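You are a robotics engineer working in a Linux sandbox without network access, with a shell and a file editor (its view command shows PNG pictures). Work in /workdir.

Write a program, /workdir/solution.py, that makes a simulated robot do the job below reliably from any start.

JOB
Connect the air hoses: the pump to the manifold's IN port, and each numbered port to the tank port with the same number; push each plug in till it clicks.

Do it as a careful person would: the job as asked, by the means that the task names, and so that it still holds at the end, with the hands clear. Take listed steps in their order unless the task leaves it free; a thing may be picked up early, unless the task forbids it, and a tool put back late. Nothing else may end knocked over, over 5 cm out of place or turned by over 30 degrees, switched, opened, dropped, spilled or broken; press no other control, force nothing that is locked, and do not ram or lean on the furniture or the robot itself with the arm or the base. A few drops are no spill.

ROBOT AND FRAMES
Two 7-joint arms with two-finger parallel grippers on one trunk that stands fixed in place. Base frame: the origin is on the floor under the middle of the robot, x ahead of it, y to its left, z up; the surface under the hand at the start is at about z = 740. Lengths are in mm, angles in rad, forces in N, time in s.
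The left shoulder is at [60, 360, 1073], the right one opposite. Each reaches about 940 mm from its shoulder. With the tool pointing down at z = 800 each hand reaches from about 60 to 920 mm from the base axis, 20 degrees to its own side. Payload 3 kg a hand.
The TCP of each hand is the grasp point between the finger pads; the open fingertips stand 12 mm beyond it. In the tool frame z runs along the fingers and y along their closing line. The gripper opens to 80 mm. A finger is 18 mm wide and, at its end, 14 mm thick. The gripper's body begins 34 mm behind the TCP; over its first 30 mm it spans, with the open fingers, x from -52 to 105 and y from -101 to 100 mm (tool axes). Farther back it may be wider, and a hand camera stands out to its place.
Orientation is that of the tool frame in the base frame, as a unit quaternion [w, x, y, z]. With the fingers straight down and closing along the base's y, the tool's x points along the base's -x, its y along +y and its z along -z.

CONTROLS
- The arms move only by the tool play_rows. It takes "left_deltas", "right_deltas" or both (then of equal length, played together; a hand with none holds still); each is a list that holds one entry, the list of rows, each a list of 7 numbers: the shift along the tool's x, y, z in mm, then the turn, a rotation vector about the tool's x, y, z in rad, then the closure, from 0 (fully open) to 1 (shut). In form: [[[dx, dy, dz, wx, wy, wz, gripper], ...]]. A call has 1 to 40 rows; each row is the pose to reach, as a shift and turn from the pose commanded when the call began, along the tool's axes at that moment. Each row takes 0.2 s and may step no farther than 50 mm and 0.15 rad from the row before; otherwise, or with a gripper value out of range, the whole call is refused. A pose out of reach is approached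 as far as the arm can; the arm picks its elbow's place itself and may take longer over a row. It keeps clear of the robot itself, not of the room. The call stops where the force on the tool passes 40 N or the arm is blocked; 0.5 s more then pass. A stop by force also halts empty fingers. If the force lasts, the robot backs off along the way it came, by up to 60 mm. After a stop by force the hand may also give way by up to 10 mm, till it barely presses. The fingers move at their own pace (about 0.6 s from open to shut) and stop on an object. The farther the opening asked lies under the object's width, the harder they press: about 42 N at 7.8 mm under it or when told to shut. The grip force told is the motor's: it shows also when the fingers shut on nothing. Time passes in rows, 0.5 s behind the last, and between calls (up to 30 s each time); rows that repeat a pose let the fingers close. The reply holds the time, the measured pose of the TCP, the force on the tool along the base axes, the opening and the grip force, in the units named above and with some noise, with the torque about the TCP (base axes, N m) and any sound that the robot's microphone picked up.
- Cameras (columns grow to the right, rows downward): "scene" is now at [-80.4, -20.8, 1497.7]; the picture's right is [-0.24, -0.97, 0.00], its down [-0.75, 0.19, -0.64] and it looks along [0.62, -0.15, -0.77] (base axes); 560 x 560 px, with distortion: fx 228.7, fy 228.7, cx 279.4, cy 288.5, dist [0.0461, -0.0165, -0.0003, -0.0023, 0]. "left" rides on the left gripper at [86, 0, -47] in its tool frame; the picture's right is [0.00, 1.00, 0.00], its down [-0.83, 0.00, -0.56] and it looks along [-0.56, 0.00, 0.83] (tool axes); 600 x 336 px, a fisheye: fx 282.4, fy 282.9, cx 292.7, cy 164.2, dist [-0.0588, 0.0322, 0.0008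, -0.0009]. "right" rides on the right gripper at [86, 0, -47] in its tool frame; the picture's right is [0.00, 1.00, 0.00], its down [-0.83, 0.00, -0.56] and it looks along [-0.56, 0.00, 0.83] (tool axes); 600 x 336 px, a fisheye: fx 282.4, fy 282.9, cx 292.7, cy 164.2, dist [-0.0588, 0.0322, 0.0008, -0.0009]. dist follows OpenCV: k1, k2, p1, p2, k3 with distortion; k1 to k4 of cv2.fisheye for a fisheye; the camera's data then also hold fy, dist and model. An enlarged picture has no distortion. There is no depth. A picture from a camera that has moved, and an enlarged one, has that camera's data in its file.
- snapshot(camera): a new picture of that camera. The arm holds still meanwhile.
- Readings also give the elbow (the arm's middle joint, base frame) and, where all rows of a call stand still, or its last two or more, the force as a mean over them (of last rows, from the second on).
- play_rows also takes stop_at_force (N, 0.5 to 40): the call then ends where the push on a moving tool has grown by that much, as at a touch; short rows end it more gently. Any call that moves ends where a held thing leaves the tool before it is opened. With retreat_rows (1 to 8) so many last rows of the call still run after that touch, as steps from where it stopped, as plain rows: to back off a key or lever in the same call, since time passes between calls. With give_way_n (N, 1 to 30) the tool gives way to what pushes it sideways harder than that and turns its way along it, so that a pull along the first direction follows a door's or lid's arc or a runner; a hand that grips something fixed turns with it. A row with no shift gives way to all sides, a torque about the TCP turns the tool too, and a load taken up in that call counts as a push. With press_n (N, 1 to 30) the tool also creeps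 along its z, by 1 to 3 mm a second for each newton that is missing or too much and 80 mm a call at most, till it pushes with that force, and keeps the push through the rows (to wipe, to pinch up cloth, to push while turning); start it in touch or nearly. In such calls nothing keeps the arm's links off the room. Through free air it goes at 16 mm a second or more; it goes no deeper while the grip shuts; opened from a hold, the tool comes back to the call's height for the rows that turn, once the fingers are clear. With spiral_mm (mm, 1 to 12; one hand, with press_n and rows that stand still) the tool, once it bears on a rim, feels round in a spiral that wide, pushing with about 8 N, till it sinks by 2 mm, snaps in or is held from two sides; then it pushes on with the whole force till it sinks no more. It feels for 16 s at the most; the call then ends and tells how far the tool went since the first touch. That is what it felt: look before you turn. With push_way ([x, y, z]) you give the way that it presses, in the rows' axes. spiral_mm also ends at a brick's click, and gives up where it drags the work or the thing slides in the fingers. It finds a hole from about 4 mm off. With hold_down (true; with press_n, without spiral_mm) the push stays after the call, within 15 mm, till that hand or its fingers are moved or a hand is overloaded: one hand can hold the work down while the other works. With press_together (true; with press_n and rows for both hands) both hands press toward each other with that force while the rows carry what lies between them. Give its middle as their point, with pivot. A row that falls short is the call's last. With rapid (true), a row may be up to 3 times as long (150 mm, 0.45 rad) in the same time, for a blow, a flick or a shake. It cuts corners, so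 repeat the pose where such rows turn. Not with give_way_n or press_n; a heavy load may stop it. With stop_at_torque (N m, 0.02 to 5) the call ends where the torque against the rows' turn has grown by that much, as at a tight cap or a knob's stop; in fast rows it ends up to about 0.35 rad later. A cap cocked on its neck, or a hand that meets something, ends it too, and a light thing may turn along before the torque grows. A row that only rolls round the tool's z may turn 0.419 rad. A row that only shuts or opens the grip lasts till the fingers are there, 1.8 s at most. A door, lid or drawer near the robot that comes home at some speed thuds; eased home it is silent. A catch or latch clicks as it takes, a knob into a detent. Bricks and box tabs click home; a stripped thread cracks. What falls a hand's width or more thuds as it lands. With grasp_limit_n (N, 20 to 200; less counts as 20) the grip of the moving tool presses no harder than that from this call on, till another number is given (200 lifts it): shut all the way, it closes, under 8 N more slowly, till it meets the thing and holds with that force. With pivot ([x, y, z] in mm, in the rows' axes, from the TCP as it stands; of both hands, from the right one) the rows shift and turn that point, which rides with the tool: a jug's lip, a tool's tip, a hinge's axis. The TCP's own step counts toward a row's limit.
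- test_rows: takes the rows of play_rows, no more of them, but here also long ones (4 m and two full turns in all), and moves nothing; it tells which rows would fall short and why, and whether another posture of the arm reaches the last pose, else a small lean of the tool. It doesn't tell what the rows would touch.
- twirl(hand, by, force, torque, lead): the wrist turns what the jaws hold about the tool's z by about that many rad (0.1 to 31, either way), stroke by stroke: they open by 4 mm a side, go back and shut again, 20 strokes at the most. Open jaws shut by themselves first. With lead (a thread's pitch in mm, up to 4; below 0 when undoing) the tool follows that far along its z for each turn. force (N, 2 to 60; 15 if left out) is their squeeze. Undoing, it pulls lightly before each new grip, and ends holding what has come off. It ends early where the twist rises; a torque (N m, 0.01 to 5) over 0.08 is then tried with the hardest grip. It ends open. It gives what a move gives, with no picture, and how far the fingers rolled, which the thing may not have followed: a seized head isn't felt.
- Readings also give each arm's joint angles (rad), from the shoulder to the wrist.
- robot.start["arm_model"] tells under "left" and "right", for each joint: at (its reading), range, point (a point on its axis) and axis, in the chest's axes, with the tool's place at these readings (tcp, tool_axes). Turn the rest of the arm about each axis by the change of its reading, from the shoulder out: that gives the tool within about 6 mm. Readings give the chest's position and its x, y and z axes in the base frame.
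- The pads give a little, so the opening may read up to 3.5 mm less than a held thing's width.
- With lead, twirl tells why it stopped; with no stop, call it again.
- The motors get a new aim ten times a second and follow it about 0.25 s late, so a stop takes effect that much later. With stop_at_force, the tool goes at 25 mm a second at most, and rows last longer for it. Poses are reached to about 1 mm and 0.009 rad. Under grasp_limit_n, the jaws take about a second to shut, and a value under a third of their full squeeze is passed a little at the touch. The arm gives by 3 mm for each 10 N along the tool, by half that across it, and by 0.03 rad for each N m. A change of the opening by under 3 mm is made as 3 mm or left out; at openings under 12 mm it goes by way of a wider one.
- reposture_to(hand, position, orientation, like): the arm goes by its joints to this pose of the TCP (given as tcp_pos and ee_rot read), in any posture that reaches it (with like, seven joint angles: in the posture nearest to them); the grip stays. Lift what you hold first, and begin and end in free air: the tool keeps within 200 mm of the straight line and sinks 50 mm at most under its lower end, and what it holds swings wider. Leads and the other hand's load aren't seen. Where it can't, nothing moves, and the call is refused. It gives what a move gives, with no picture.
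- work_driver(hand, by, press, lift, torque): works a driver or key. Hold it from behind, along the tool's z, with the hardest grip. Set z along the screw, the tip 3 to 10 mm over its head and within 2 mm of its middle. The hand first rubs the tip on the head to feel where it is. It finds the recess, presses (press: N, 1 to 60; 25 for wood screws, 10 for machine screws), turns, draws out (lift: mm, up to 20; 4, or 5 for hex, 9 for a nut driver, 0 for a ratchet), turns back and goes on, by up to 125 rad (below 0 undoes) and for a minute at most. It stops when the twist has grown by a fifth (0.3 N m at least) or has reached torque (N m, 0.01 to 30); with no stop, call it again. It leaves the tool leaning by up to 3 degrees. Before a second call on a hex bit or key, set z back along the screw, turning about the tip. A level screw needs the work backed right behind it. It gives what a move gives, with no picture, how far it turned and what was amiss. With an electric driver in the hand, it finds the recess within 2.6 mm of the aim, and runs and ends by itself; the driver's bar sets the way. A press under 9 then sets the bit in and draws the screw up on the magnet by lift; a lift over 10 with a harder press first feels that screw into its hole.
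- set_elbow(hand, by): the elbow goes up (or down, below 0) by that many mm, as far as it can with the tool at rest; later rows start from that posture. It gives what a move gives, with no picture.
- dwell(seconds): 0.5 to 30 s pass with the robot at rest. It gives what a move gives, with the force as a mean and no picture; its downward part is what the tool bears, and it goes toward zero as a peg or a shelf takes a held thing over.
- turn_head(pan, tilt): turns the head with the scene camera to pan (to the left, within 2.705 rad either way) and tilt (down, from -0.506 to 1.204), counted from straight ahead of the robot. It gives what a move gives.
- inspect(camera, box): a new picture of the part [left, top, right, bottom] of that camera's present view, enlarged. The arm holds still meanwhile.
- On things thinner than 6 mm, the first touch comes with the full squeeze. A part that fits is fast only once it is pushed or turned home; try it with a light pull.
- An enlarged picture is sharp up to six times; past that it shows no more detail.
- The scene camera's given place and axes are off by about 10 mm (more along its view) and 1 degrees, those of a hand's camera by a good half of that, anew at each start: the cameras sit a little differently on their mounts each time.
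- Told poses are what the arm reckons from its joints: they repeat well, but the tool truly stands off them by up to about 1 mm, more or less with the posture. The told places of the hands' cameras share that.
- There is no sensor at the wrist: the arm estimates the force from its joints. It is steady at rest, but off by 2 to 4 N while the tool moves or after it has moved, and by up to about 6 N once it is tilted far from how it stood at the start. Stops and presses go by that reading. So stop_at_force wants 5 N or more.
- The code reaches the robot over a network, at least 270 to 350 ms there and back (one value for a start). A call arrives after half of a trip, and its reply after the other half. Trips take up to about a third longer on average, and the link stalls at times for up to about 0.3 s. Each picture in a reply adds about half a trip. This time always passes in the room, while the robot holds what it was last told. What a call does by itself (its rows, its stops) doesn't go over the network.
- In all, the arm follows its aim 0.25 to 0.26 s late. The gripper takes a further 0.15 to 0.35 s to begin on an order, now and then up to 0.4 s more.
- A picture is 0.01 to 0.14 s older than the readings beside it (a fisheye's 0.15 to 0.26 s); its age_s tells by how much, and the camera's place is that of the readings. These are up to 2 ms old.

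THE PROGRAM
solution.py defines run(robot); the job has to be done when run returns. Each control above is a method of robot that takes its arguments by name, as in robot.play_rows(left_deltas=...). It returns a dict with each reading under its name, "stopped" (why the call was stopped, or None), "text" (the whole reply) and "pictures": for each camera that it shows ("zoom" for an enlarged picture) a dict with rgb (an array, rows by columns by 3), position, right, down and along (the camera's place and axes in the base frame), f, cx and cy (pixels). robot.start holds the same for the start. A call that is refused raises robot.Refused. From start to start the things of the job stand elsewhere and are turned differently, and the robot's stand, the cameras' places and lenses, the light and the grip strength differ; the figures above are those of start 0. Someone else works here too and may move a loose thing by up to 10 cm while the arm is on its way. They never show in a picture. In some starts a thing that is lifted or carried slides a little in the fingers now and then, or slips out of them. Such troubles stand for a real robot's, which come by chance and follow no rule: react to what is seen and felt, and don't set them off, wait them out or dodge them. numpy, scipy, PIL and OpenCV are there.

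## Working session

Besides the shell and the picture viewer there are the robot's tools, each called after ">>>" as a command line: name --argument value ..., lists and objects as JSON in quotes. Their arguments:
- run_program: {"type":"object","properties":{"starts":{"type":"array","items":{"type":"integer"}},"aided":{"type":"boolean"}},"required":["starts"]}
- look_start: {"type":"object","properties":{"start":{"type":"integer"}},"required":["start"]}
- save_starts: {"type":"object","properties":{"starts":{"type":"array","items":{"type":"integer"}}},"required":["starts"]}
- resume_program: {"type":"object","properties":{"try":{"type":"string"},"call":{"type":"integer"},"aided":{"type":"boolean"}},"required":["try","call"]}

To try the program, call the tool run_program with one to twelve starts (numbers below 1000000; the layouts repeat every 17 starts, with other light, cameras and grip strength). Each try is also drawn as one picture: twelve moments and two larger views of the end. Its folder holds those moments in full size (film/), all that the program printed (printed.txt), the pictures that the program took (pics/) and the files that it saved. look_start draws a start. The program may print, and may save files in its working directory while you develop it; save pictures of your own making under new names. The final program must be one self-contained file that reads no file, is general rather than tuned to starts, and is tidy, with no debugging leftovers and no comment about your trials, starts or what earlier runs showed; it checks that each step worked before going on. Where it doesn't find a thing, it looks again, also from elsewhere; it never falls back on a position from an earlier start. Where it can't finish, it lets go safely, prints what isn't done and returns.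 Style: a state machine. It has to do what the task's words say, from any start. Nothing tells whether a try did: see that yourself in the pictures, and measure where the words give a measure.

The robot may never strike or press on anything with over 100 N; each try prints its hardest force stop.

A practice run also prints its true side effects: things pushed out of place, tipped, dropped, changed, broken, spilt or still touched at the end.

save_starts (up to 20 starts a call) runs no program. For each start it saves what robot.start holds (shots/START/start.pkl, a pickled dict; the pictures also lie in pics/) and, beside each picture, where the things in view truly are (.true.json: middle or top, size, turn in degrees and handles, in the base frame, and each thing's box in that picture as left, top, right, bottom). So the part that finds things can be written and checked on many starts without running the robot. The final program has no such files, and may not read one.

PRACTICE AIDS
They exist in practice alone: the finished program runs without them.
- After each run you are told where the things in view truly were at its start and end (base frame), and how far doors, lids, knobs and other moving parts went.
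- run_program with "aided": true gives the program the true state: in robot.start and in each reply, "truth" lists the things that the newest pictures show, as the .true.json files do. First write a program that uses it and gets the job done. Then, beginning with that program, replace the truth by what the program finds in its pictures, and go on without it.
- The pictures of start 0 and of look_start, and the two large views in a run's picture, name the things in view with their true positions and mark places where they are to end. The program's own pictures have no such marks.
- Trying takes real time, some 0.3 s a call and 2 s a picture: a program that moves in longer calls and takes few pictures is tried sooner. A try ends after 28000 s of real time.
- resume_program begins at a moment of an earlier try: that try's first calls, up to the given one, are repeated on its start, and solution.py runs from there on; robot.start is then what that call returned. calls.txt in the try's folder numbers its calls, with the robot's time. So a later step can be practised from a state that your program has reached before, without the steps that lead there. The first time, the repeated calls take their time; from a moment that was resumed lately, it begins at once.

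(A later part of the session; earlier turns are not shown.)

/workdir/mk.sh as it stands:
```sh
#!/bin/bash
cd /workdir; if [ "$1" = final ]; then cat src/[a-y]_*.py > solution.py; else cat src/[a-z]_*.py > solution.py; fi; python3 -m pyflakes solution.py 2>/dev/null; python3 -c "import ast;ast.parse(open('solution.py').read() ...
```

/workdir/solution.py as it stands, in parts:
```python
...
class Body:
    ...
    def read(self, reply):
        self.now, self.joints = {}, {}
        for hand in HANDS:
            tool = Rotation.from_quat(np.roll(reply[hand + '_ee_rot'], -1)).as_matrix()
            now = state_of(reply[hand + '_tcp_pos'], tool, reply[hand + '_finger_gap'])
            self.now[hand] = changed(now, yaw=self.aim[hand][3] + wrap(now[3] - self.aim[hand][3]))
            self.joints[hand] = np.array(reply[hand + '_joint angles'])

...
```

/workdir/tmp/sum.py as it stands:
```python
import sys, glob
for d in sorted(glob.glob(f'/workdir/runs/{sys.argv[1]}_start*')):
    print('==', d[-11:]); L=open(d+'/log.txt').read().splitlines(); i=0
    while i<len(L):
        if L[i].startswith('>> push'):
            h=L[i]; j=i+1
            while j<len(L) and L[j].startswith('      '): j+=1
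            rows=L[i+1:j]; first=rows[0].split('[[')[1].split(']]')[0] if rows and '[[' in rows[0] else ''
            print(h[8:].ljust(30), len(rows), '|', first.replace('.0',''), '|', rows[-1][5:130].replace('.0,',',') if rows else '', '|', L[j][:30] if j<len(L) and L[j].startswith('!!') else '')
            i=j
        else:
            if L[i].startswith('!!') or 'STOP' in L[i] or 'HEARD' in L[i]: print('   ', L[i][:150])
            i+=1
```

>>> run_program --starts '[39,34,38,41,42,44]' --aided true

```text
start 39: the program ran to its end; ended at 977 s after 469 calls; force stops 0; side effects: none; picture: runs/051_start39/film.png
truly, at the start (base frame, mm): green air hose middle [678.0, -127.0, 748.0]; hose plug middle [682.0, 142.0, 751.0], turned -165.0 degrees; hose plug middle [674.0, -396.0, 752.0], turned -33.0 degrees; green air hose middle [638.0, -226.0, 748.0]; hose plug middle [642.0, 43.0, 751.0], turned -165.0 degrees; hose plug middle [634.0, -496.0, 752.0], turned -33.0 degrees; green air hose middle [602.0, -126.0, 748.0]; hose plug middle [606.0, 143.0, 751.0], turned -165.0 degrees; hose plug middle [598.0, -395.0, 751.0], turned -10.0 degrees; green air hose middle [562.0, -225.0, 748.0]; hose plug middle [566.0, 44.0, 751.0], turned -157.0 degrees; hose plug middle [559.0, -495.0, 751.0], turned -10.0 degrees; green air hose middle [526.0, -125.0, 748.0]; hose plug middle [530.0, 144.0, 751.0], turned -156.0 degrees; hose plug middle [522.0, -394.0, 751.0], turned -10.0 degrees; green and red twin tank middle [776.0, 97.0, 822.0], turned -91.0 degrees
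truly, at the end (base frame, mm): green air hose middle [637.0, -66.0, 763.0]; hose plug middle [726.0, 139.0, 787.0], turned 84.0 degrees; hose plug middle [725.0, -268.0, 787.0], turned 93.0 degrees; green air hose middle [595.0, -360.0, 763.0]; hose plug middle [726.0, -226.0, 786.0], turned 81.0 degrees; hose plug middle [716.0, -494.0, 786.0], turned 99.0 degrees; green air hose middle [596.0, -65.0, 762.0]; hose plug middle [724.0, 55.0, 786.0], turned 78.0 degrees; hose plug middle [726.0, -181.0, 786.0], turned 101.0 degrees; green air hose middle [584.0, -363.0, 764.0]; hose plug middle [724.0, -313.0, 786.0], turned -84.0 degrees; hose plug middle [718.0, -411.0, 787.0], turned 103.0 degrees; green air hose middle [588.0, -95.0, 766.0]; hose plug middle [723.0, -46.0, 787.0], turned -97.0 degrees; hose plug middle [726.0, -138.0, 786.0], turned -97.0 degrees; air manifold middle [772.0, -226.0, 776.0], turned -91.0 degrees
find_devices: 9 ports are in sight, not ten
all five hoses are connected, and each plug has clicked

start 34: the program ran to its end; ended at 891 s after 448 calls; force stops 0; side effects: none; picture: runs/051_start34/film.png
truly, at the start (base frame, mm): green air hose middle [687.0, -126.0, 748.0]; hose plug middle [685.0, 144.0, 751.0], turned -164.0 degrees; hose plug middle [688.0, -395.0, 752.0], turned -32.0 degrees; green air hose middle [649.0, -226.0, 748.0]; hose plug middle [648.0, 44.0, 751.0], turned -164.0 degrees; hose plug middle [651.0, -495.0, 752.0], turned -32.0 degrees; green air hose middle [611.0, -126.0, 748.0]; hose plug middle [609.0, 143.0, 751.0], turned -164.0 degrees; hose plug middle [612.0, -395.0, 751.0], turned -9.0 degrees; green air hose middle [573.0, -226.0, 748.0]; hose plug middle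 [572.0, 43.0, 751.0], turned -156.0 degrees; hose plug middle [575.0, -496.0, 751.0], turned -9.0 degrees; green air hose middle [535.0, -126.0, 748.0]; hose plug middle [533.0, 143.0, 751.0], turned -155.0 degrees; hose plug middle [536.0, -396.0, 751.0], turned -9.0 degrees; green and red twin tank middle [780.0, 100.0, 822.0], turned -90.0 degrees
truly, at the end (base frame, mm): green air hose middle [642.0, -64.0, 763.0]; hose plug middle [728.0, 141.0, 787.0], turned 85.0 degrees; hose plug middle [734.0, -265.0, 787.0], turned 94.0 degrees; green air hose middle [607.0, -360.0, 763.0]; hose plug middle [734.0, -222.0, 786.0], turned -77.0 degrees; hose plug middle [732.0, -492.0, 786.0], turned -161.0 degrees; green air hose middle [602.0, -65.0, 763.0]; hose plug middle [729.0, 58.0, 786.0], turned 78.0 degrees; hose plug middle [734.0, -178.0, 786.0], turned 106.0 degrees; green air hose middle [596.0, -362.0, 764.0]; hose plug middle [734.0, -309.0, 786.0], turned -84.0 degrees; hose plug middle [731.0, -409.0, 787.0], turned 111.0 degrees; green air hose middle [595.0, -99.0, 766.0]; hose plug middle [730.0, -42.0, 787.0], turned 98.0 degrees; hose plug middle [734.0, -135.0, 787.0], turned 102.0 degrees; air manifold middle [781.0, -222.0, 776.0], turned -90.0 degrees
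all five hoses are connected, and each plug has clicked

start 38: the program ran to its end; ended at 977 s after 459 calls; force stops 0; side effects: none; picture: runs/051_start38/film.png
truly, at the start (base frame, mm): green air hose middle [688.0, -142.0, 748.0]; hose plug middle [684.0, 128.0, 751.0], turned -163.0 degrees; hose plug middle [691.0, -411.0, 752.0], turned -32.0 degrees; green air hose middle [651.0, -242.0, 748.0]; hose plug middle [647.0, 27.0, 751.0], turned -163.0 degrees; hose plug middle [655.0, -511.0, 752.0], turned -32.0 degrees; green air hose middle [612.0, -143.0, 748.0]; hose plug middle [608.0, 127.0, 751.0], turned -163.0 degrees; hose plug middle [615.0, -412.0, 751.0], turned -8.0 degrees; green air hose middle [575.0, -243.0, 748.0]; hose plug middle [571.0, 26.0, 751.0], turned -156.0 degrees; hose plug middle [579.0, -512.0, 751.0], turned -9.0 degrees; green air hose middle [536.0, -144.0, 748.0]; hose plug middle [532.0, 126.0, 751.0], turned -154.0 degrees; hose plug middle [539.0, -413.0, 751.0], turned -9.0 degrees; blue and yellow twin tank middle [787.0, -465.0, 822.0], turned -89.0 degrees
truly, at the end (base frame, mm): green air hose middle [645.0, -80.0, 763.0]; hose plug middle [729.0, 126.0, 787.0], turned -81.0 degrees; hose plug middle [740.0, -281.0, 787.0], turned -100.0 degrees; green air hose middle [612.0, -376.0, 763.0]; hose plug middle [740.0, -238.0, 786.0], turned -78.0 degrees; hose plug middle [737.0, -508.0, 786.0], turned 154.0 degrees; green air hose middle [605.0, -80.0, 763.0]; hose plug middle [730.0, 43.0, 786.0], turned -66.0 degrees; hose plug middle [739.0, -194.0, 786.0], turned 116.0 degrees; green air hose middle [602.0, -377.0, 764.0]; hose plug middle [740.0, -325.0, 786.0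], turned -84.0 degrees; hose plug middle [736.0, -425.0, 786.0], turned 176.0 degrees; green air hose middle [599.0, -117.0, 766.0]; hose plug middle [731.0, -60.0, 787.0], turned 110.0 degrees; hose plug middle [739.0, -151.0, 787.0], turned 101.0 degrees; air manifold middle [787.0, -238.0, 776.0], turned -90.0 degrees
all five hoses are connected, and each plug has clicked

start 41: the program ran to its end; ended at 917 s after 447 calls; force stops 0; side effects: none; picture: runs/051_start41/film.png
truly, at the start (base frame, mm): green air hose middle [690.0, -127.0, 748.0]; hose plug middle [695.0, 142.0, 751.0], turned -165.0 degrees; hose plug middle [684.0, -397.0, 752.0], turned -34.0 degrees; green air hose middle [649.0, -226.0, 748.0]; hose plug middle [655.0, 43.0, 751.0], turned -165.0 degrees; hose plug middle [643.0, -496.0, 752.0], turned -34.0 degrees; green air hose middle [614.0, -126.0, 748.0]; hose plug middle [620.0, 144.0, 751.0], turned -165.0 degrees; hose plug middle [608.0, -395.0, 751.0], turned -10.0 degrees; green air hose middle [573.0, -225.0, 748.0]; hose plug middle [579.0, 44.0, 751.0], turned -158.0 degrees; hose plug middle [567.0, -494.0, 751.0], turned -11.0 degrees; green air hose middle [538.0, -124.0, 748.0]; hose plug middle [544.0, 145.0, 751.0], turned -156.0 degrees; hose plug middle [532.0, -393.0, 751.0], turned -11.0 degrees; green and red twin tank middle [790.0, 96.0, 822.0], turned -91.0 degrees
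truly, at the end (base frame, mm): green air hose middle [647.0, -65.0, 763.0]; hose plug middle [739.0, 138.0, 787.0], turned 15.0 degrees; hose plug middle [734.0, -268.0, 787.0], turned 96.0 degrees; green air hose middle [604.0, -360.0, 763.0]; hose plug middle [734.0, -226.0, 786.0], turned -79.0 degrees; hose plug middle [726.0, -495.0, 786.0], turned 147.0 degrees; green air hose middle [607.0, -64.0, 763.0]; hose plug middle [737.0, 55.0, 786.0], turned 12.0 degrees; hose plug middle [736.0, -181.0, 786.0], turned 109.0 degrees; green air hose middle [593.0, -361.0, 764.0]; hose plug middle [733.0, -313.0, 786.0], turned -85.0 degrees; hose plug middle [727.0, -412.0, 787.0], turned 163.0 degrees; green air hose middle [599.0, -98.0, 766.0]; hose plug middle [735.0, -46.0, 787.0], turned 97.0 degrees; hose plug middle [737.0, -138.0, 786.0], turned 105.0 degrees; air manifold middle [782.0, -226.0, 776.0], turned -91.0 degrees
all five hoses are connected, and each plug has clicked

start 42: the program ran to its end; ended at 962 s after 455 calls; force stops 0; side effects: none; picture: runs/051_start42/film.png
truly, at the start (base frame, mm): green air hose middle [680.0, -147.0, 748.0]; hose plug middle [672.0, 122.0, 751.0], turned -162.0 degrees; hose plug middle [689.0, -416.0, 752.0], turned -31.0 degrees; green air hose middle [646.0, -248.0, 748.0]; hose plug middle [637.0, 21.0, 751.0], turned -162.0 degrees; hose plug middle [654.0, -517.0, 752.0], turned -31.0 degrees; green air hose middle [604.0, -149.0, 748.0]; hose plug middle [596.0, 120.0, 751.0], turned -162.0 degrees; hose plug middle [613.0, -419.0, 751.0], turned -7.0 degrees; green air hose middle [570.0, -251.0, 748.0]; hose plug middle [561.0, 19.0, 751.0], turned -155.0 degrees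; hose plug middle [578.0, -520.0, 751.0], turned -8.0 degrees; green air hose middle [528.0, -152.0, 748.0]; hose plug middle [520.0, 117.0, 751.0], turned -153.0 degrees; hose plug middle [537.0, -421.0, 751.0], turned -8.0 degrees; green and red twin tank middle [768.0, 81.0, 822.0], turned -88.0 degrees
truly, at the end (base frame, mm): green air hose middle [634.0, -88.0, 763.0]; hose plug middle [716.0, 119.0, 787.0], turned 74.0 degrees; hose plug middle [733.0, -285.0, 787.0], turned 106.0 degrees; green air hose middle [608.0, -383.0, 763.0]; hose plug middle [732.0, -243.0, 786.0], turned -77.0 degrees; hose plug middle [736.0, -511.0, 786.0], turned 154.0 degrees; green air hose middle [596.0, -89.0, 763.0]; hose plug middle [720.0, 36.0, 786.0], turned -67.0 degrees; hose plug middle [731.0, -198.0, 786.0], turned 116.0 degrees; green air hose middle [597.0, -385.0, 764.0]; hose plug middle [734.0, -330.0, 787.0], turned -83.0 degrees; hose plug middle [733.0, -428.0, 787.0], turned -162.0 degrees; green air hose middle [589.0, -118.0, 766.0]; hose plug middle [721.0, -63.0, 788.0], turned -100.0 degrees; hose plug middle [729.0, -155.0, 787.0], turned -101.0 degrees; air manifold middle [779.0, -241.0, 776.0], turned -88.0 degrees
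all five hoses are connected, and each plug has clicked

start 44: the program ran to its end; ended at 1015 s after 479 calls; force stops 0; side effects: none; picture: runs/051_start44/film.png
truly, at the start (base frame, mm): green air hose middle [735.0, -242.0, 748.0]; hose plug middle [736.0, 28.0, 751.0], turned -164.0 degrees; hose plug middle [734.0, -511.0, 752.0], turned -33.0 degrees; green air hose middle [696.0, -341.0, 748.0]; hose plug middle [697.0, -72.0, 751.0], turned -164.0 degrees; hose plug middle [695.0, -611.0, 752.0], turned -33.0 degrees; green air hose middle [659.0, -241.0, 748.0]; hose plug middle [660.0, 28.0, 751.0], turned -164.0 degrees; hose plug middle [658.0, -511.0, 751.0], turned -9.0 degrees; green air hose middle [620.0, -341.0, 748.0]; hose plug middle [621.0, -72.0, 751.0], turned -157.0 degrees; hose plug middle [619.0, -610.0, 751.0], turned -10.0 degrees; green air hose middle [583.0, -241.0, 748.0]; hose plug middle [584.0, 28.0, 751.0], turned -155.0 degrees; hose plug middle [582.0, -510.0, 751.0], turned -10.0 degrees; green and red twin tank middle [831.0, -17.0, 822.0], turned -90.0 degrees
truly, at the end (base frame, mm): green air hose middle [694.0, -181.0, 763.0]; hose plug middle [783.0, 23.0, 787.0], turned 86.0 degrees; hose plug middle [784.0, -383.0, 787.0], turned 95.0 degrees; green air hose middle [655.0, -475.0, 763.0]; hose plug middle [784.0, -340.0, 786.0], turned -81.0 degrees; hose plug middle [777.0, -609.0, 786.0], turned 166.0 degrees; green air hose middle [654.0, -178.0, 763.0]; hose plug middle [783.0, -60.0, 786.0], turned 79.0 degrees; hose plug middle [784.0, -296.0, 786.0], turned 100.0 degrees; green air hose middle [644.0, -478.0, 765.0]; hose plug middle [783.0, -427.0, 787.0], turned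 -86.0 degrees; hose plug middle [778.0, -526.0, 787.0], turned 116.0 degrees; green air hose middle [645.0, -215.0, 766.0]; hose plug middle [780.0, -160.0, 787.0], turned -87.0 degrees; hose plug middle [785.0, -252.0, 787.0], turned 98.0 degrees; grey rubber mat middle [727.0, -292.0, 742.0], turned -90.0 degrees
all five hoses are connected, and each plug has clicked
```

```bash
cd /workdir; cp -r src tmp/src_051; python3 tmp/sum.py 051 | cut -c1-190; grep -c "free_plug" runs/051_start*/log.txt
```

```text
== 051_start34
108 199.0 manifold -44.0       5 | 772, -223, -90 |  10.73 0.33 -2.57 [ 9.6 -0.1 -0.4] [-8.   0.1  3.9] [[773, -223, -90.0]] [87] [-0.1  0.1] heard: snap | 
141 263.2 left tank 42.0       6 | 781, 100, -90 |  11.74 0.55 -1.24 [ 9.4  0.7 -0.2] [-5.4 -0.6  0.4] [[782, 100, -90.0]] [90] [0.1 0.4] heard: snap | 
184 348.6 right tank -42.0     6 | 785, -450, -90 |  11.96 0.6 -1.08 [ 9.4 -0.2  0.6] [-6.6 -0.3  1.1] [[785, -450, -89.0]] [87] [-0.3 -0.2] heard: snap | 
219 417.7 manifold 0.0         6 | 774, -223, -90 |  11.74 0.32 -1.61 [10.5 -0.2 -0.3] [-7.4 -1.5  2.2] [[776, -223, -90.0]] [90] [0.1 0.2] heard: snap | 
254 486.2 manifold 44.0        8 |  |  13.56 0.31 -0.87 [11.5  0.4 -0.1] [-8.1 -1.1  2.4] [[777, -222, -90.0]] [91] [0.  0.3] heard: snap | 
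291 561.2 left tank -42.0      7 | 783, 100, -90 |  12.68 0.55 -1.81 [10.7 -0.3 -0. ] [-6.1 -2.4  3. ] [[784, 100, -90.0]] [89] [0.1 0.2] heard: snap | 
332 646.7 right tank 42.0      5 | 787, -450, -89 |  10.91 0.62 -2.98 [ 8.5 -0.   0.8] [-7.4 -0.4  8.6] [[788, -450, -90.0]] [90] [-0.1 -0.3] heard: snap | 
366 712.4 manifold -88.0       7 | 778, -222, -90 |  12.68 0.32 -0.51 [11.7 -0.3 -2.6] [-3.3  0.5  1.9] [[779, -222, -90.0]] [90] [0.1 0.2] heard: snap | 
402 788.0 manifold 88.0        6 |  |  11.74 0.32 -0.66 [10.3  0.  -0.7] [-6.4 -1.3  1.5] [] [90] [0.1 0.3] heard: snap | 
437 859.2 pump 0.0             6 | 785, -42, -90 |  11.74 0.32 -1.94 [10.   0.4 -0.4] [-9.5  1.   3. ] [[787, -42, -90.0]] [89] [0.1 0.4] heard: snap | 
== 051_start38
108 207.2 manifold -44.0       8 | 774, -238, -89 |  13.56 0.31 -0.51 [11.3  0.1 -0.6] [-9.4  0.7  0.7] [[776, -238, -89.0]] [90] [-0.1  0.2] heard: snap | 
143 283.9 left tank 42.0       9 | 780, 85, -89 |  14.39 0.55 -1.89 [11.7  2.2 -0.3] [-5.  -0.7 -0.2] [[782, 86, -91.0]] [91] [0.1 0.4] heard: snap | 
186 381.3 right tank -42.0     5 | 788, -465, -89 |  11.26 0.62 -1.23 [ 9.  -0.4 -0.2] [-8.1 -1.9  2.9] [[789, -465, -89.0]] [91] [-0.2 -0.2] heard: snap | 
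220 449.4 manifold 0.0         9 | 777, -238, -89 |  14.39 0.3 0.22 [11.4  0.6 -0.5] [-6.7 -1.8  1.7] [[779, -238, -89.0]] [89] [0.1 0.2] heard: snap | 
258 532.0 manifold 44.0        7 |  |  12.68 0.32 -0.27 [11.7  0.5 -0.6] [-1.3 -1.8 -0.2] [[780, -238, -90.0]] [92] [0.  0.2] heard: snap | 
294 606.5 left tank -42.0      7 | 784, 86, -90 |  12.68 0.55 0.33 [11.2 -1.2 -0.3] [-3.3 -2.4 -2.4] [[785, 86, -90.0]] [90] [0.1 0.2] heard: snap | 
338 698.7 right tank 42.0      6 | 791, -465, -89 |  11.95 0.6 -1.84 [9.6 0.5 0.4] [-5.6  2.2  3.1] [[792, -465, -89.0]] [92] [-0.2 -0.3] heard: snap | 
373 770.9 manifold -88.0       10 | 781, -237, -90 |  15.19 0.29 1.23 [12.9 -0.3 -0.5] [-4.4  0.3 -1.6] [[784, -238, -89.0]] [88] [0.1 0.2] heard: snap | 
410 858.1 manifold 88.0        8 |  |  13.56 0.31 -0.62 [11.6  0.8 -0.5] [-5.2 -0.5  0.4] [] [91] [0.  0.3] heard: snap | 
446 937.0 pump 0.0             8 | 786, -58, -89 |  13.56 0.31 0.37 [12.1 -0.8 -0.8] [ 0.1  0.4 -1. ] [[788, -59, -89.0]] [89] [0.1 0.4] heard: snap | 
== 051_start39
    !! Trouble('9 ports are in sight, not ten') [ 649.6 -200.8 1050.     0.     0.     0.    26.3] [ 3.1  1.  -0.2] [ 0.1  0.2  0.1  1.9 -0.   1.1  0.3]
112 207.4 manifold -44.0       8 | 761, -226, -91 |  13.56 0.31 -0.61 [11.8 -0.5 -0.7] [-5.7  0.8  0.5] [[763, -227, -91.0]] [88] [-0.1  0.2] heard: snap | 
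150 286.0 left tank 42.0       8 | 776, 97, -91 |  13.56 0.55 -1.46 [12.2  0.2  0. ] [-3.2  2.5  0.6] [[778, 97, -91.0]] [91] [0.  0.4] heard: snap | 
194 380.9 right tank -42.0     7 | 769, -453, -91 |  13.21 0.58 -1.75 [11.  -0.5 -0. ] [-9.1 -0.1  0.5] [[770, -453, -90.0]] [90] [-0.2 -0.3] heard: snap | 
230 455.8 manifold 0.0         7 | 764, -226, -91 |  12.68 0.32 -0.29 [10.4  0.2 -0.4] [-5.1 -1.2  1.9] [[766, -226, -91.0]] [88] [0.1 0.2] heard: snap | 
266 530.0 manifold 44.0        7 |  |  12.68 0.32 -0.93 [11.1  0.1 -0.8] [-6.2 -0.3  2. ] [[767, -226, -91.0]] [89] [-0.   0.2] heard: snap | 
301 601.7 left tank -42.0      6 | 779, 97, -91 |  11.74 0.55 -0.13 [ 9.4 -0.3 -0.1] [-6.3 -2.3 -0.7] [[780, 97, -91.0]] [90] [0.1 0.2] heard: snap | 
345 690.9 right tank 42.0      7 | 772, -453, -91 |  13.34 0.58 -1.26 [12.2  0.3 -0.7] [-7.3  2.2  1. ] [[773, -453, -91.0]] [91] [-0.1 -0.3] heard: snap | 
380 765.7 manifold -88.0       10 | 768, -226, -91 |  15.19 0.29 0.88 [12.9 -0.6 -0.6] [-6.1  0.1  0. ] [[770, -226, -90.0]] [88] [0.1 0.2] heard: snap | 
419 854.9 manifold 88.0        10 |  |  15.19 0.29 -0.01 [13.5  0.8 -0.5] [-5.4 -0.3  1.2] [] [91] [0.1 0.3] heard: snap | 
457 941.5 pump 0.0             7 | 778, -46, -91 |  12.68 0.32 -1.21 [10.7  0.  -0.6] [-6.6 -1.7  2. ] [[780, -46, -91.0]] [89] [0.1 0.4] heard: snap | 
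== 051_start41
110 205.3 manifold -44.0       7 | 773, -227, -91 |  12.68 0.32 -1.33 [11.  -0.7 -0.9] [-4.1  0.3  3.7] [[774, -227, -91.0]] [92] [-0.   0.2] heard: snap | 
146 278.1 left tank 42.0       7 | 790, 96, -91 |  12.68 0.55 -2.13 [11.1  1.  -0.2] [-6.   3.2  3.9] [[791, 96, -92.0]] [91] [0.  0.5] heard: snap | 
189 368.5 right tank -42.0     6 | 778, -454, -91 |  12.26 0.6 -2.2 [10.6 -0.5  0.8] [-7.4 -0.7  4.9] [[779, -454, -91.0]] [89] [-0.2 -0.2] heard: snap | 
222 437.2 manifold 0.0         7 | 775, -227, -91 |  12.68 0.32 -2.66 [11.1 -0.3 -0.4] [-8.8 -0.1  5.1] [[776, -227, -91.0]] [88] [0.1 0.2] heard: snap | 
256 508.9 manifold 44.0        7 |  |  12.68 0.32 -0.59 [10.7  0.1 -0.5] [-7.   1.6  2.4] [[778, -227, -91.0]] [91] [0.  0.3] heard: snap | 
293 582.5 left tank -42.0      6 | 793, 96, -92 |  11.74 0.55 -2.09 [10.2 -0.8  0.1] [-7.3 -2.6  4.6] [[794, 96, -91.0]] [90] [0.1 0.3] heard: snap | 
335 668.9 right tank 42.0      6 | 781, -454, -91 |  12.16 0.6 -3.15 [ 9.5 -0.1  0.9] [-11.8   3.5   7.3] [[782, -454, -91.0]] [88] [-0.1 -0.3] heard: snap | 
368 738.0 manifold -88.0       7 | 779, -227, -91 |  12.68 0.32 -2.93 [11.5  0.1 -0.4] [-8.4  0.9  8.5] [[780, -226, -91.0]] [88] [0.1 0.2] heard: snap | 
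402 812.3 manifold 88.0        6 |  |  11.74 0.32 -2.0 [10.7  0.1 -0.6] [-5.3  0.1  3.5] [] [92] [0.  0.3] heard: snap | 
435 881.8 pump 0.0             7 | 791, -47, -91 |  12.68 0.32 -4.0 [11.7 -0.1  0.3] [-7.2  0.1  6. ] [[792, -47, -91.0]] [88] [0.1 0.4] heard: snap | 
== 051_start42
110 213.5 manifold -44.0       7 | 769, -242, -88 |  12.68 0.32 -0.65 [11.   0.3 -0.3] [-7.3 -1.9  4.1] [[770, -242, -88.0]] [89] [-0.1  0.2] heard: snap | 
146 289.8 left tank 42.0       7 | 768, 81, -88 |  12.68 0.55 -0.24 [10.2  1.1 -0.3] [-2.2 -0.4 -1.6] [[770, 81, -89.0]] [90] [0.1 0.4] heard: snap | 
187 381.1 right tank -42.0     6 | 787, -469, -88 |  12.04 0.6 -1.9 [ 9.7 -0.1  0.2] [-7.5 -2.   5.1] [[788, -469, -88.0]] [91] [-0.2 -0.2] heard: snap | 
221 452.4 manifold 0.0         8 | 771, -242, -88 |  13.56 0.31 0.5 [11.1  0.8 -0.7] [-9.5 -4.2 -0.2] [[773, -242, -88.0]] [88] [0.1 0.2] heard: snap | 
258 532.1 manifold 44.0        7 |  |  12.68 0.32 -0.73 [10.5  0.3 -0.4] [-4.2 -1.8  2.7] [[774, -242, -88.0]] [90] [-0.   0.2] heard: snap | 
293 605.6 left tank -42.0      9 | 771, 82, -88 |  14.39 0.55 1.59 [12.7 -1.3 -0.5] [-5.1 -8.3  0.1] [[773, 81, -87.0]] [90] [0.1 0.2] heard: snap | 
339 707.5 right tank 42.0      5 | 790, -468, -88 |  11.08 0.62 -0.91 [9.3 0.8 0.5] [-4.2 -3.1  1.4] [[790, -468, -88.0]] [88] [-0.2 -0.3] heard: snap | 
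372 775.2 manifold -88.0       7 | 775, -242, -88 |  12.68 0.32 -0.67 [11.4  0.5 -0.7] [-6.3 -3.1  1.7] [[776, -242, -88.0]] [87] [0.1 0.2] heard: snap | 
408 853.5 manifold 88.0        7 |  |  12.68 0.32 -0.85 [11.   1.  -0.4] [-5.8 -3.1  3.3] [] [90] [-0.   0.3] heard: snap | 
444 931.0 pump 0.0             6 | 777, -61, -88 |  11.74 0.32 -2.5 [10.1  1.  -0.5] [-6.2 -4.3  6.8] [[778, -61, -88.0]] [87] [0.1 0.3] heard: snap | 
== 051_start44
118 228.4 manifold -44.0       9 | 819, -340, -90 |  14.39 0.3 -0.92 [12.1  0.1 -0.1] [-6.7 -0.8  1.1] [[821, -340, -90.0]] [91] [-0.1  0.3] heard: snap | 
156 312.3 left tank 42.0       10 | 831, -17, -90 |  15.19 0.55 -1.22 [13.7  2.5 -0.1] [-6.   2.9  1.7] [[834, -16, -92.0]] [90] [0.1 0.3] heard: snap | 
204 418.6 right tank -42.0     5 | 830, -567, -90 |  11.26 0.62 -1.57 [8.5 0.  0.8] [-6.2  1.4  3.3] [[831, -567, -90.0]] [89] [-0.1 -0. ] heard: snap | 
238 487.3 manifold 0.0         8 | 822, -340, -90 |  13.56 0.31 -0.67 [11.7  0.1 -0.7] [-6.7  1.5  1.8] [[824, -340, -90.0]] [87] [0.  0.3] heard: snap | 
275 566.3 manifold 44.0        7 |  |  12.68 0.32 -1.16 [10.2  0.2 -0.7] [-6.7 -0.6  4.2] [[826, -340, -90.0]] [87] [-0.   0.3] heard: snap | 
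310 639.5 left tank -42.0      10 | 835, -16, -92 |  15.19 0.55 0.26 [14.6 -2.6 -0.2] [-6.3 -3.  -2.6] [[839, -17, -90.0]] [88] [0.1 0.2] heard: snap | 
358 745.4 right tank 42.0      6 | 832, -567, -90 |  12.39 0.6 -1.39 [10.4  0.1  0.6] [-10.    0.6   4.7] [[833, -567, -90.0]] [88] [-0.2 -0.1] heard: snap | 
393 818.6 manifold -88.0       9 | 827, -340, -90 |  14.39 0.3 -0.16 [13.   0.2 -0.5] [-3.5 -0.2 -0.2] [[828, -340, -90.0]] [86] [0.  0.3] heard: snap | 
431 902.1 manifold 88.0        6 |  |  11.74 0.32 -1.62 [11.1  0.6 -0.4] [-7.6 -1.6  2.5] [] [89] [0.  0.3] heard: snap | 
466 975.2 pump 0.0             8 | 835, -160, -90 |  13.56 0.31 -0.16 [12.4 -0.5 -0.6] [-5.6 -0.4 -1.3] [[837, -160, -90.0]] [91] [0.1 0.4] heard: snap | 
runs/051_start34/log.txt:0
runs/051_start38/log.txt:0
runs/051_start39/log.txt:0
runs/051_start41/log.txt:0
runs/051_start42/log.txt:0
runs/051_start44/log.txt:0
```

View /workdir/runs/051_start39/film.png

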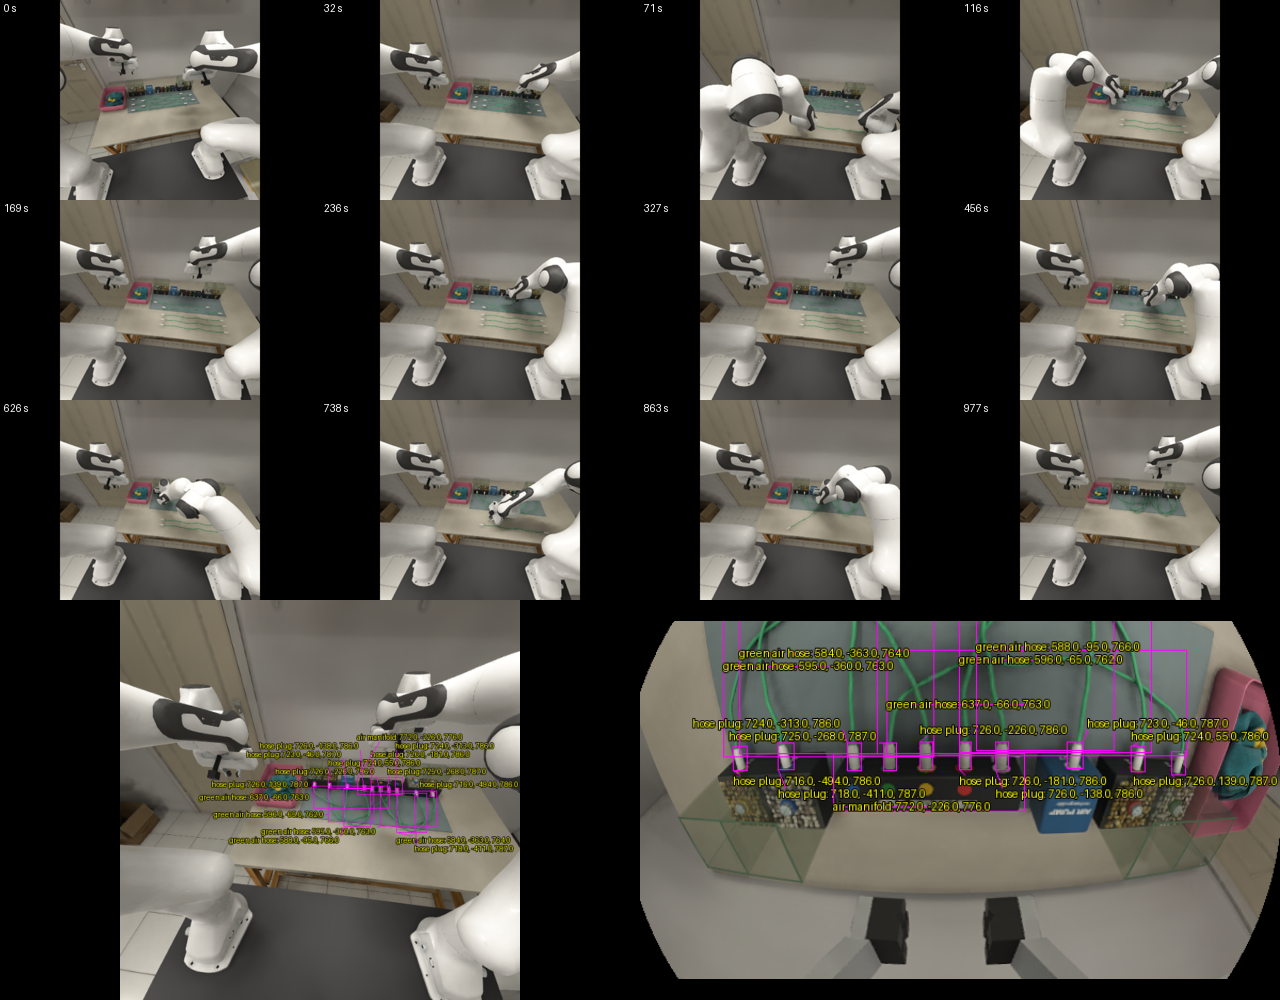

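```bash
cd /workdir && ./mk.sh final; wc -l solution.py; awk 'length>120{print FILENAME": "FNR": "length}' solution.py; python3 -m pyflakes solution.py; grep -n "truth\|open(\|pickle\|debug" solution.py; cat src/b_rings.py; python3 - <<'E'
import ast,re
s=open('solution.py').read(); t=ast.parse(s)
names=[n.name for n in ast.walk(t) if isinstance(n,(ast.FunctionDef,ast.ClassDef))]
names+=[x.id for n in t.body if isinstance(n,ast.Assign) for x in ast.walk(n.targets[0]) if isinstance(x,ast.Name)]
print('unused:',[n for n in names if len(re.findall(r'\b'+n+r'\b',s))<2])
E
```

```text
1358 solution.py


# ---------------------------------------------------------------- ports

PORT_HEIGHT = TABLE + 47.
RING_INNER, RING_OUTER = 7., 11.08


def circle(yaw, count):
    """Unit vectors round the axis heading(yaw)."""
    angle = np.linspace(0, 2 * np.pi, count, endpoint=False)[:, None]
    return np.cos(angle) * across(yaw) + np.sin(angle) * UP


def ring_score(view, centres, yaw):
    """How clearly a bright ring on a darker face stands at each of a grid of points."""
    bright = np.log(cv2.GaussianBlur(view.rgb.max(2).astype(np.float32), (0, 0), 0.6) + 25)
    contrast = []
    for way in circle(yaw, 12):
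        inner, band, outer = (view.sample(centres + way * r, bright) for r in (5, 8.9, 13))
        contrast.append(band - np.maximum(inner, outer))
    return np.sort(contrast, 0)[1:6].mean(0) * view.shows(centres, 12)


def peaks(score, least, spacing):
    """Row and column of the local maxima, best first."""
    top = cv2.dilate(score.astype(np.float32), np.ones((spacing, spacing), np.uint8))
    found = np.argwhere((score.astype(np.float32) >= top) & (score > least))
    return found[np.argsort(-score[tuple(found.T)])]


def edge_offsets(slope, offsets):
    """For each row of slopes, where the strongest edge lies."""
    weight = np.clip(slope - 0.5 * slope.max(1, keepdims=True), 0, None) + 1e-9
    return weight @ offsets / weight.sum(1)


def fit_ring(view, centre, yaw, free_yaw=False):
    """The ring's middle (its distance from its size), its yaw, and the share of it that fits."""
    image = cv2.GaussianBlur(view.rgb.astype(np.float32), (0, 0), 0.6)
    offsets = np.arange(-2, 2.01, 0.1)
    middle = (RING_INNER + RING_OUTER) / 2
    angle = np.linspace(0, 2 * np.pi, 60, endpoint=False)
    pixel = norm(centre - view.place) / view.focal[0]
    guess = centre
    for slack in (4, 2, 1, 1):
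        ways = circle(yaw, len(angle))[:, None]
        colour = np.median(view.sample(centre + ways * middle, image), (0, 1))
        radii = []
        for radius, sign in ((RING_INNER, -1), (RING_OUTER, 1)):
            strip = view.sample(centre + ways * (radius + sign * offsets)[:, None], image)
            step = colour - np.median(strip[:, -1], 0)
            slope = -np.gradient(strip @ step / (step @ step + 1), axis=1)
            radii.append(radius + sign * edge_offsets(slope, offsets))
        pixels = view.project(centre + ways[:, 0] * np.mean(radii, 0)[:, None])

        def misfit(change):
            moved = centre + change[:3]
            return norm(view.hit(pixels, moved, heading(yaw + free_yaw * change[3])) - moved) - middle

        tolerance = 0.1 + 0.3 * pixel
        fit = least_squares(lambda x: np.r_[misfit(x), 0.01 * x[:3], x[3]], np.zeros(4),
                            loss='cauchy', f_scale=tolerance * slack, x_scale=[1, 1, 1, 0.02], max_nfev=12)
        off = abs(misfit(fit.x))
        centre, yaw = centre + fit.x[:3], yaw + fit.x[3]
    width = radii[1] - radii[0] - (RING_OUTER - RING_INNER)
    sound = norm(centre - guess) < 0.25 * norm(guess - view.place)
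    return centre, yaw, sound * np.mean((off < tolerance) & (abs(width) < 0.5 + pixel))


def tint(view, centre, yaw):
    """The ring's colour, apart from its brightness."""
    colour = np.median(view.sample(centre + 8.9 * circle(yaw, 24)[None]), (0, 1)) + 10
    return colour / colour.sum()


def rings_on_face(view, centre, yaw, width, height=30):
    """The rings within a window of the upright plane through `centre`."""
    side, up = np.meshgrid(np.arange(-width, width, 1.), np.arange(-height, height, 1.))
    grid = centre + side[..., None] * across(yaw) + up[..., None] * UP
    fits = [fit_ring(view, grid[i, j], yaw) for i, j in peaks(ring_score(view, grid, yaw), 0.15, 21)[:6]]
    return [found for found, _, share in fits if share > 0.55]


def sight_error(view, mend, point, seen, depth_weight):
    """How far a camera with this mend would see `point` from where it saw it (camera axes)."""
    local = Rotation.from_rotvec(mend[3:]).inv().apply((point - view.told_place) @ view.told_axes - mend[:3])
    way, error = seen / norm(seen), local - seen
    return error - (1 - depth_weight) * way * (error @ way)
unused: []
python3.13: No module named pyflakes
```

```bash
cd /workdir && cp solution.py tmp/final_052.py && md5sum solution.py
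```

```text
facd85dfc7fba4a6029314b617916efc  solution.py
```

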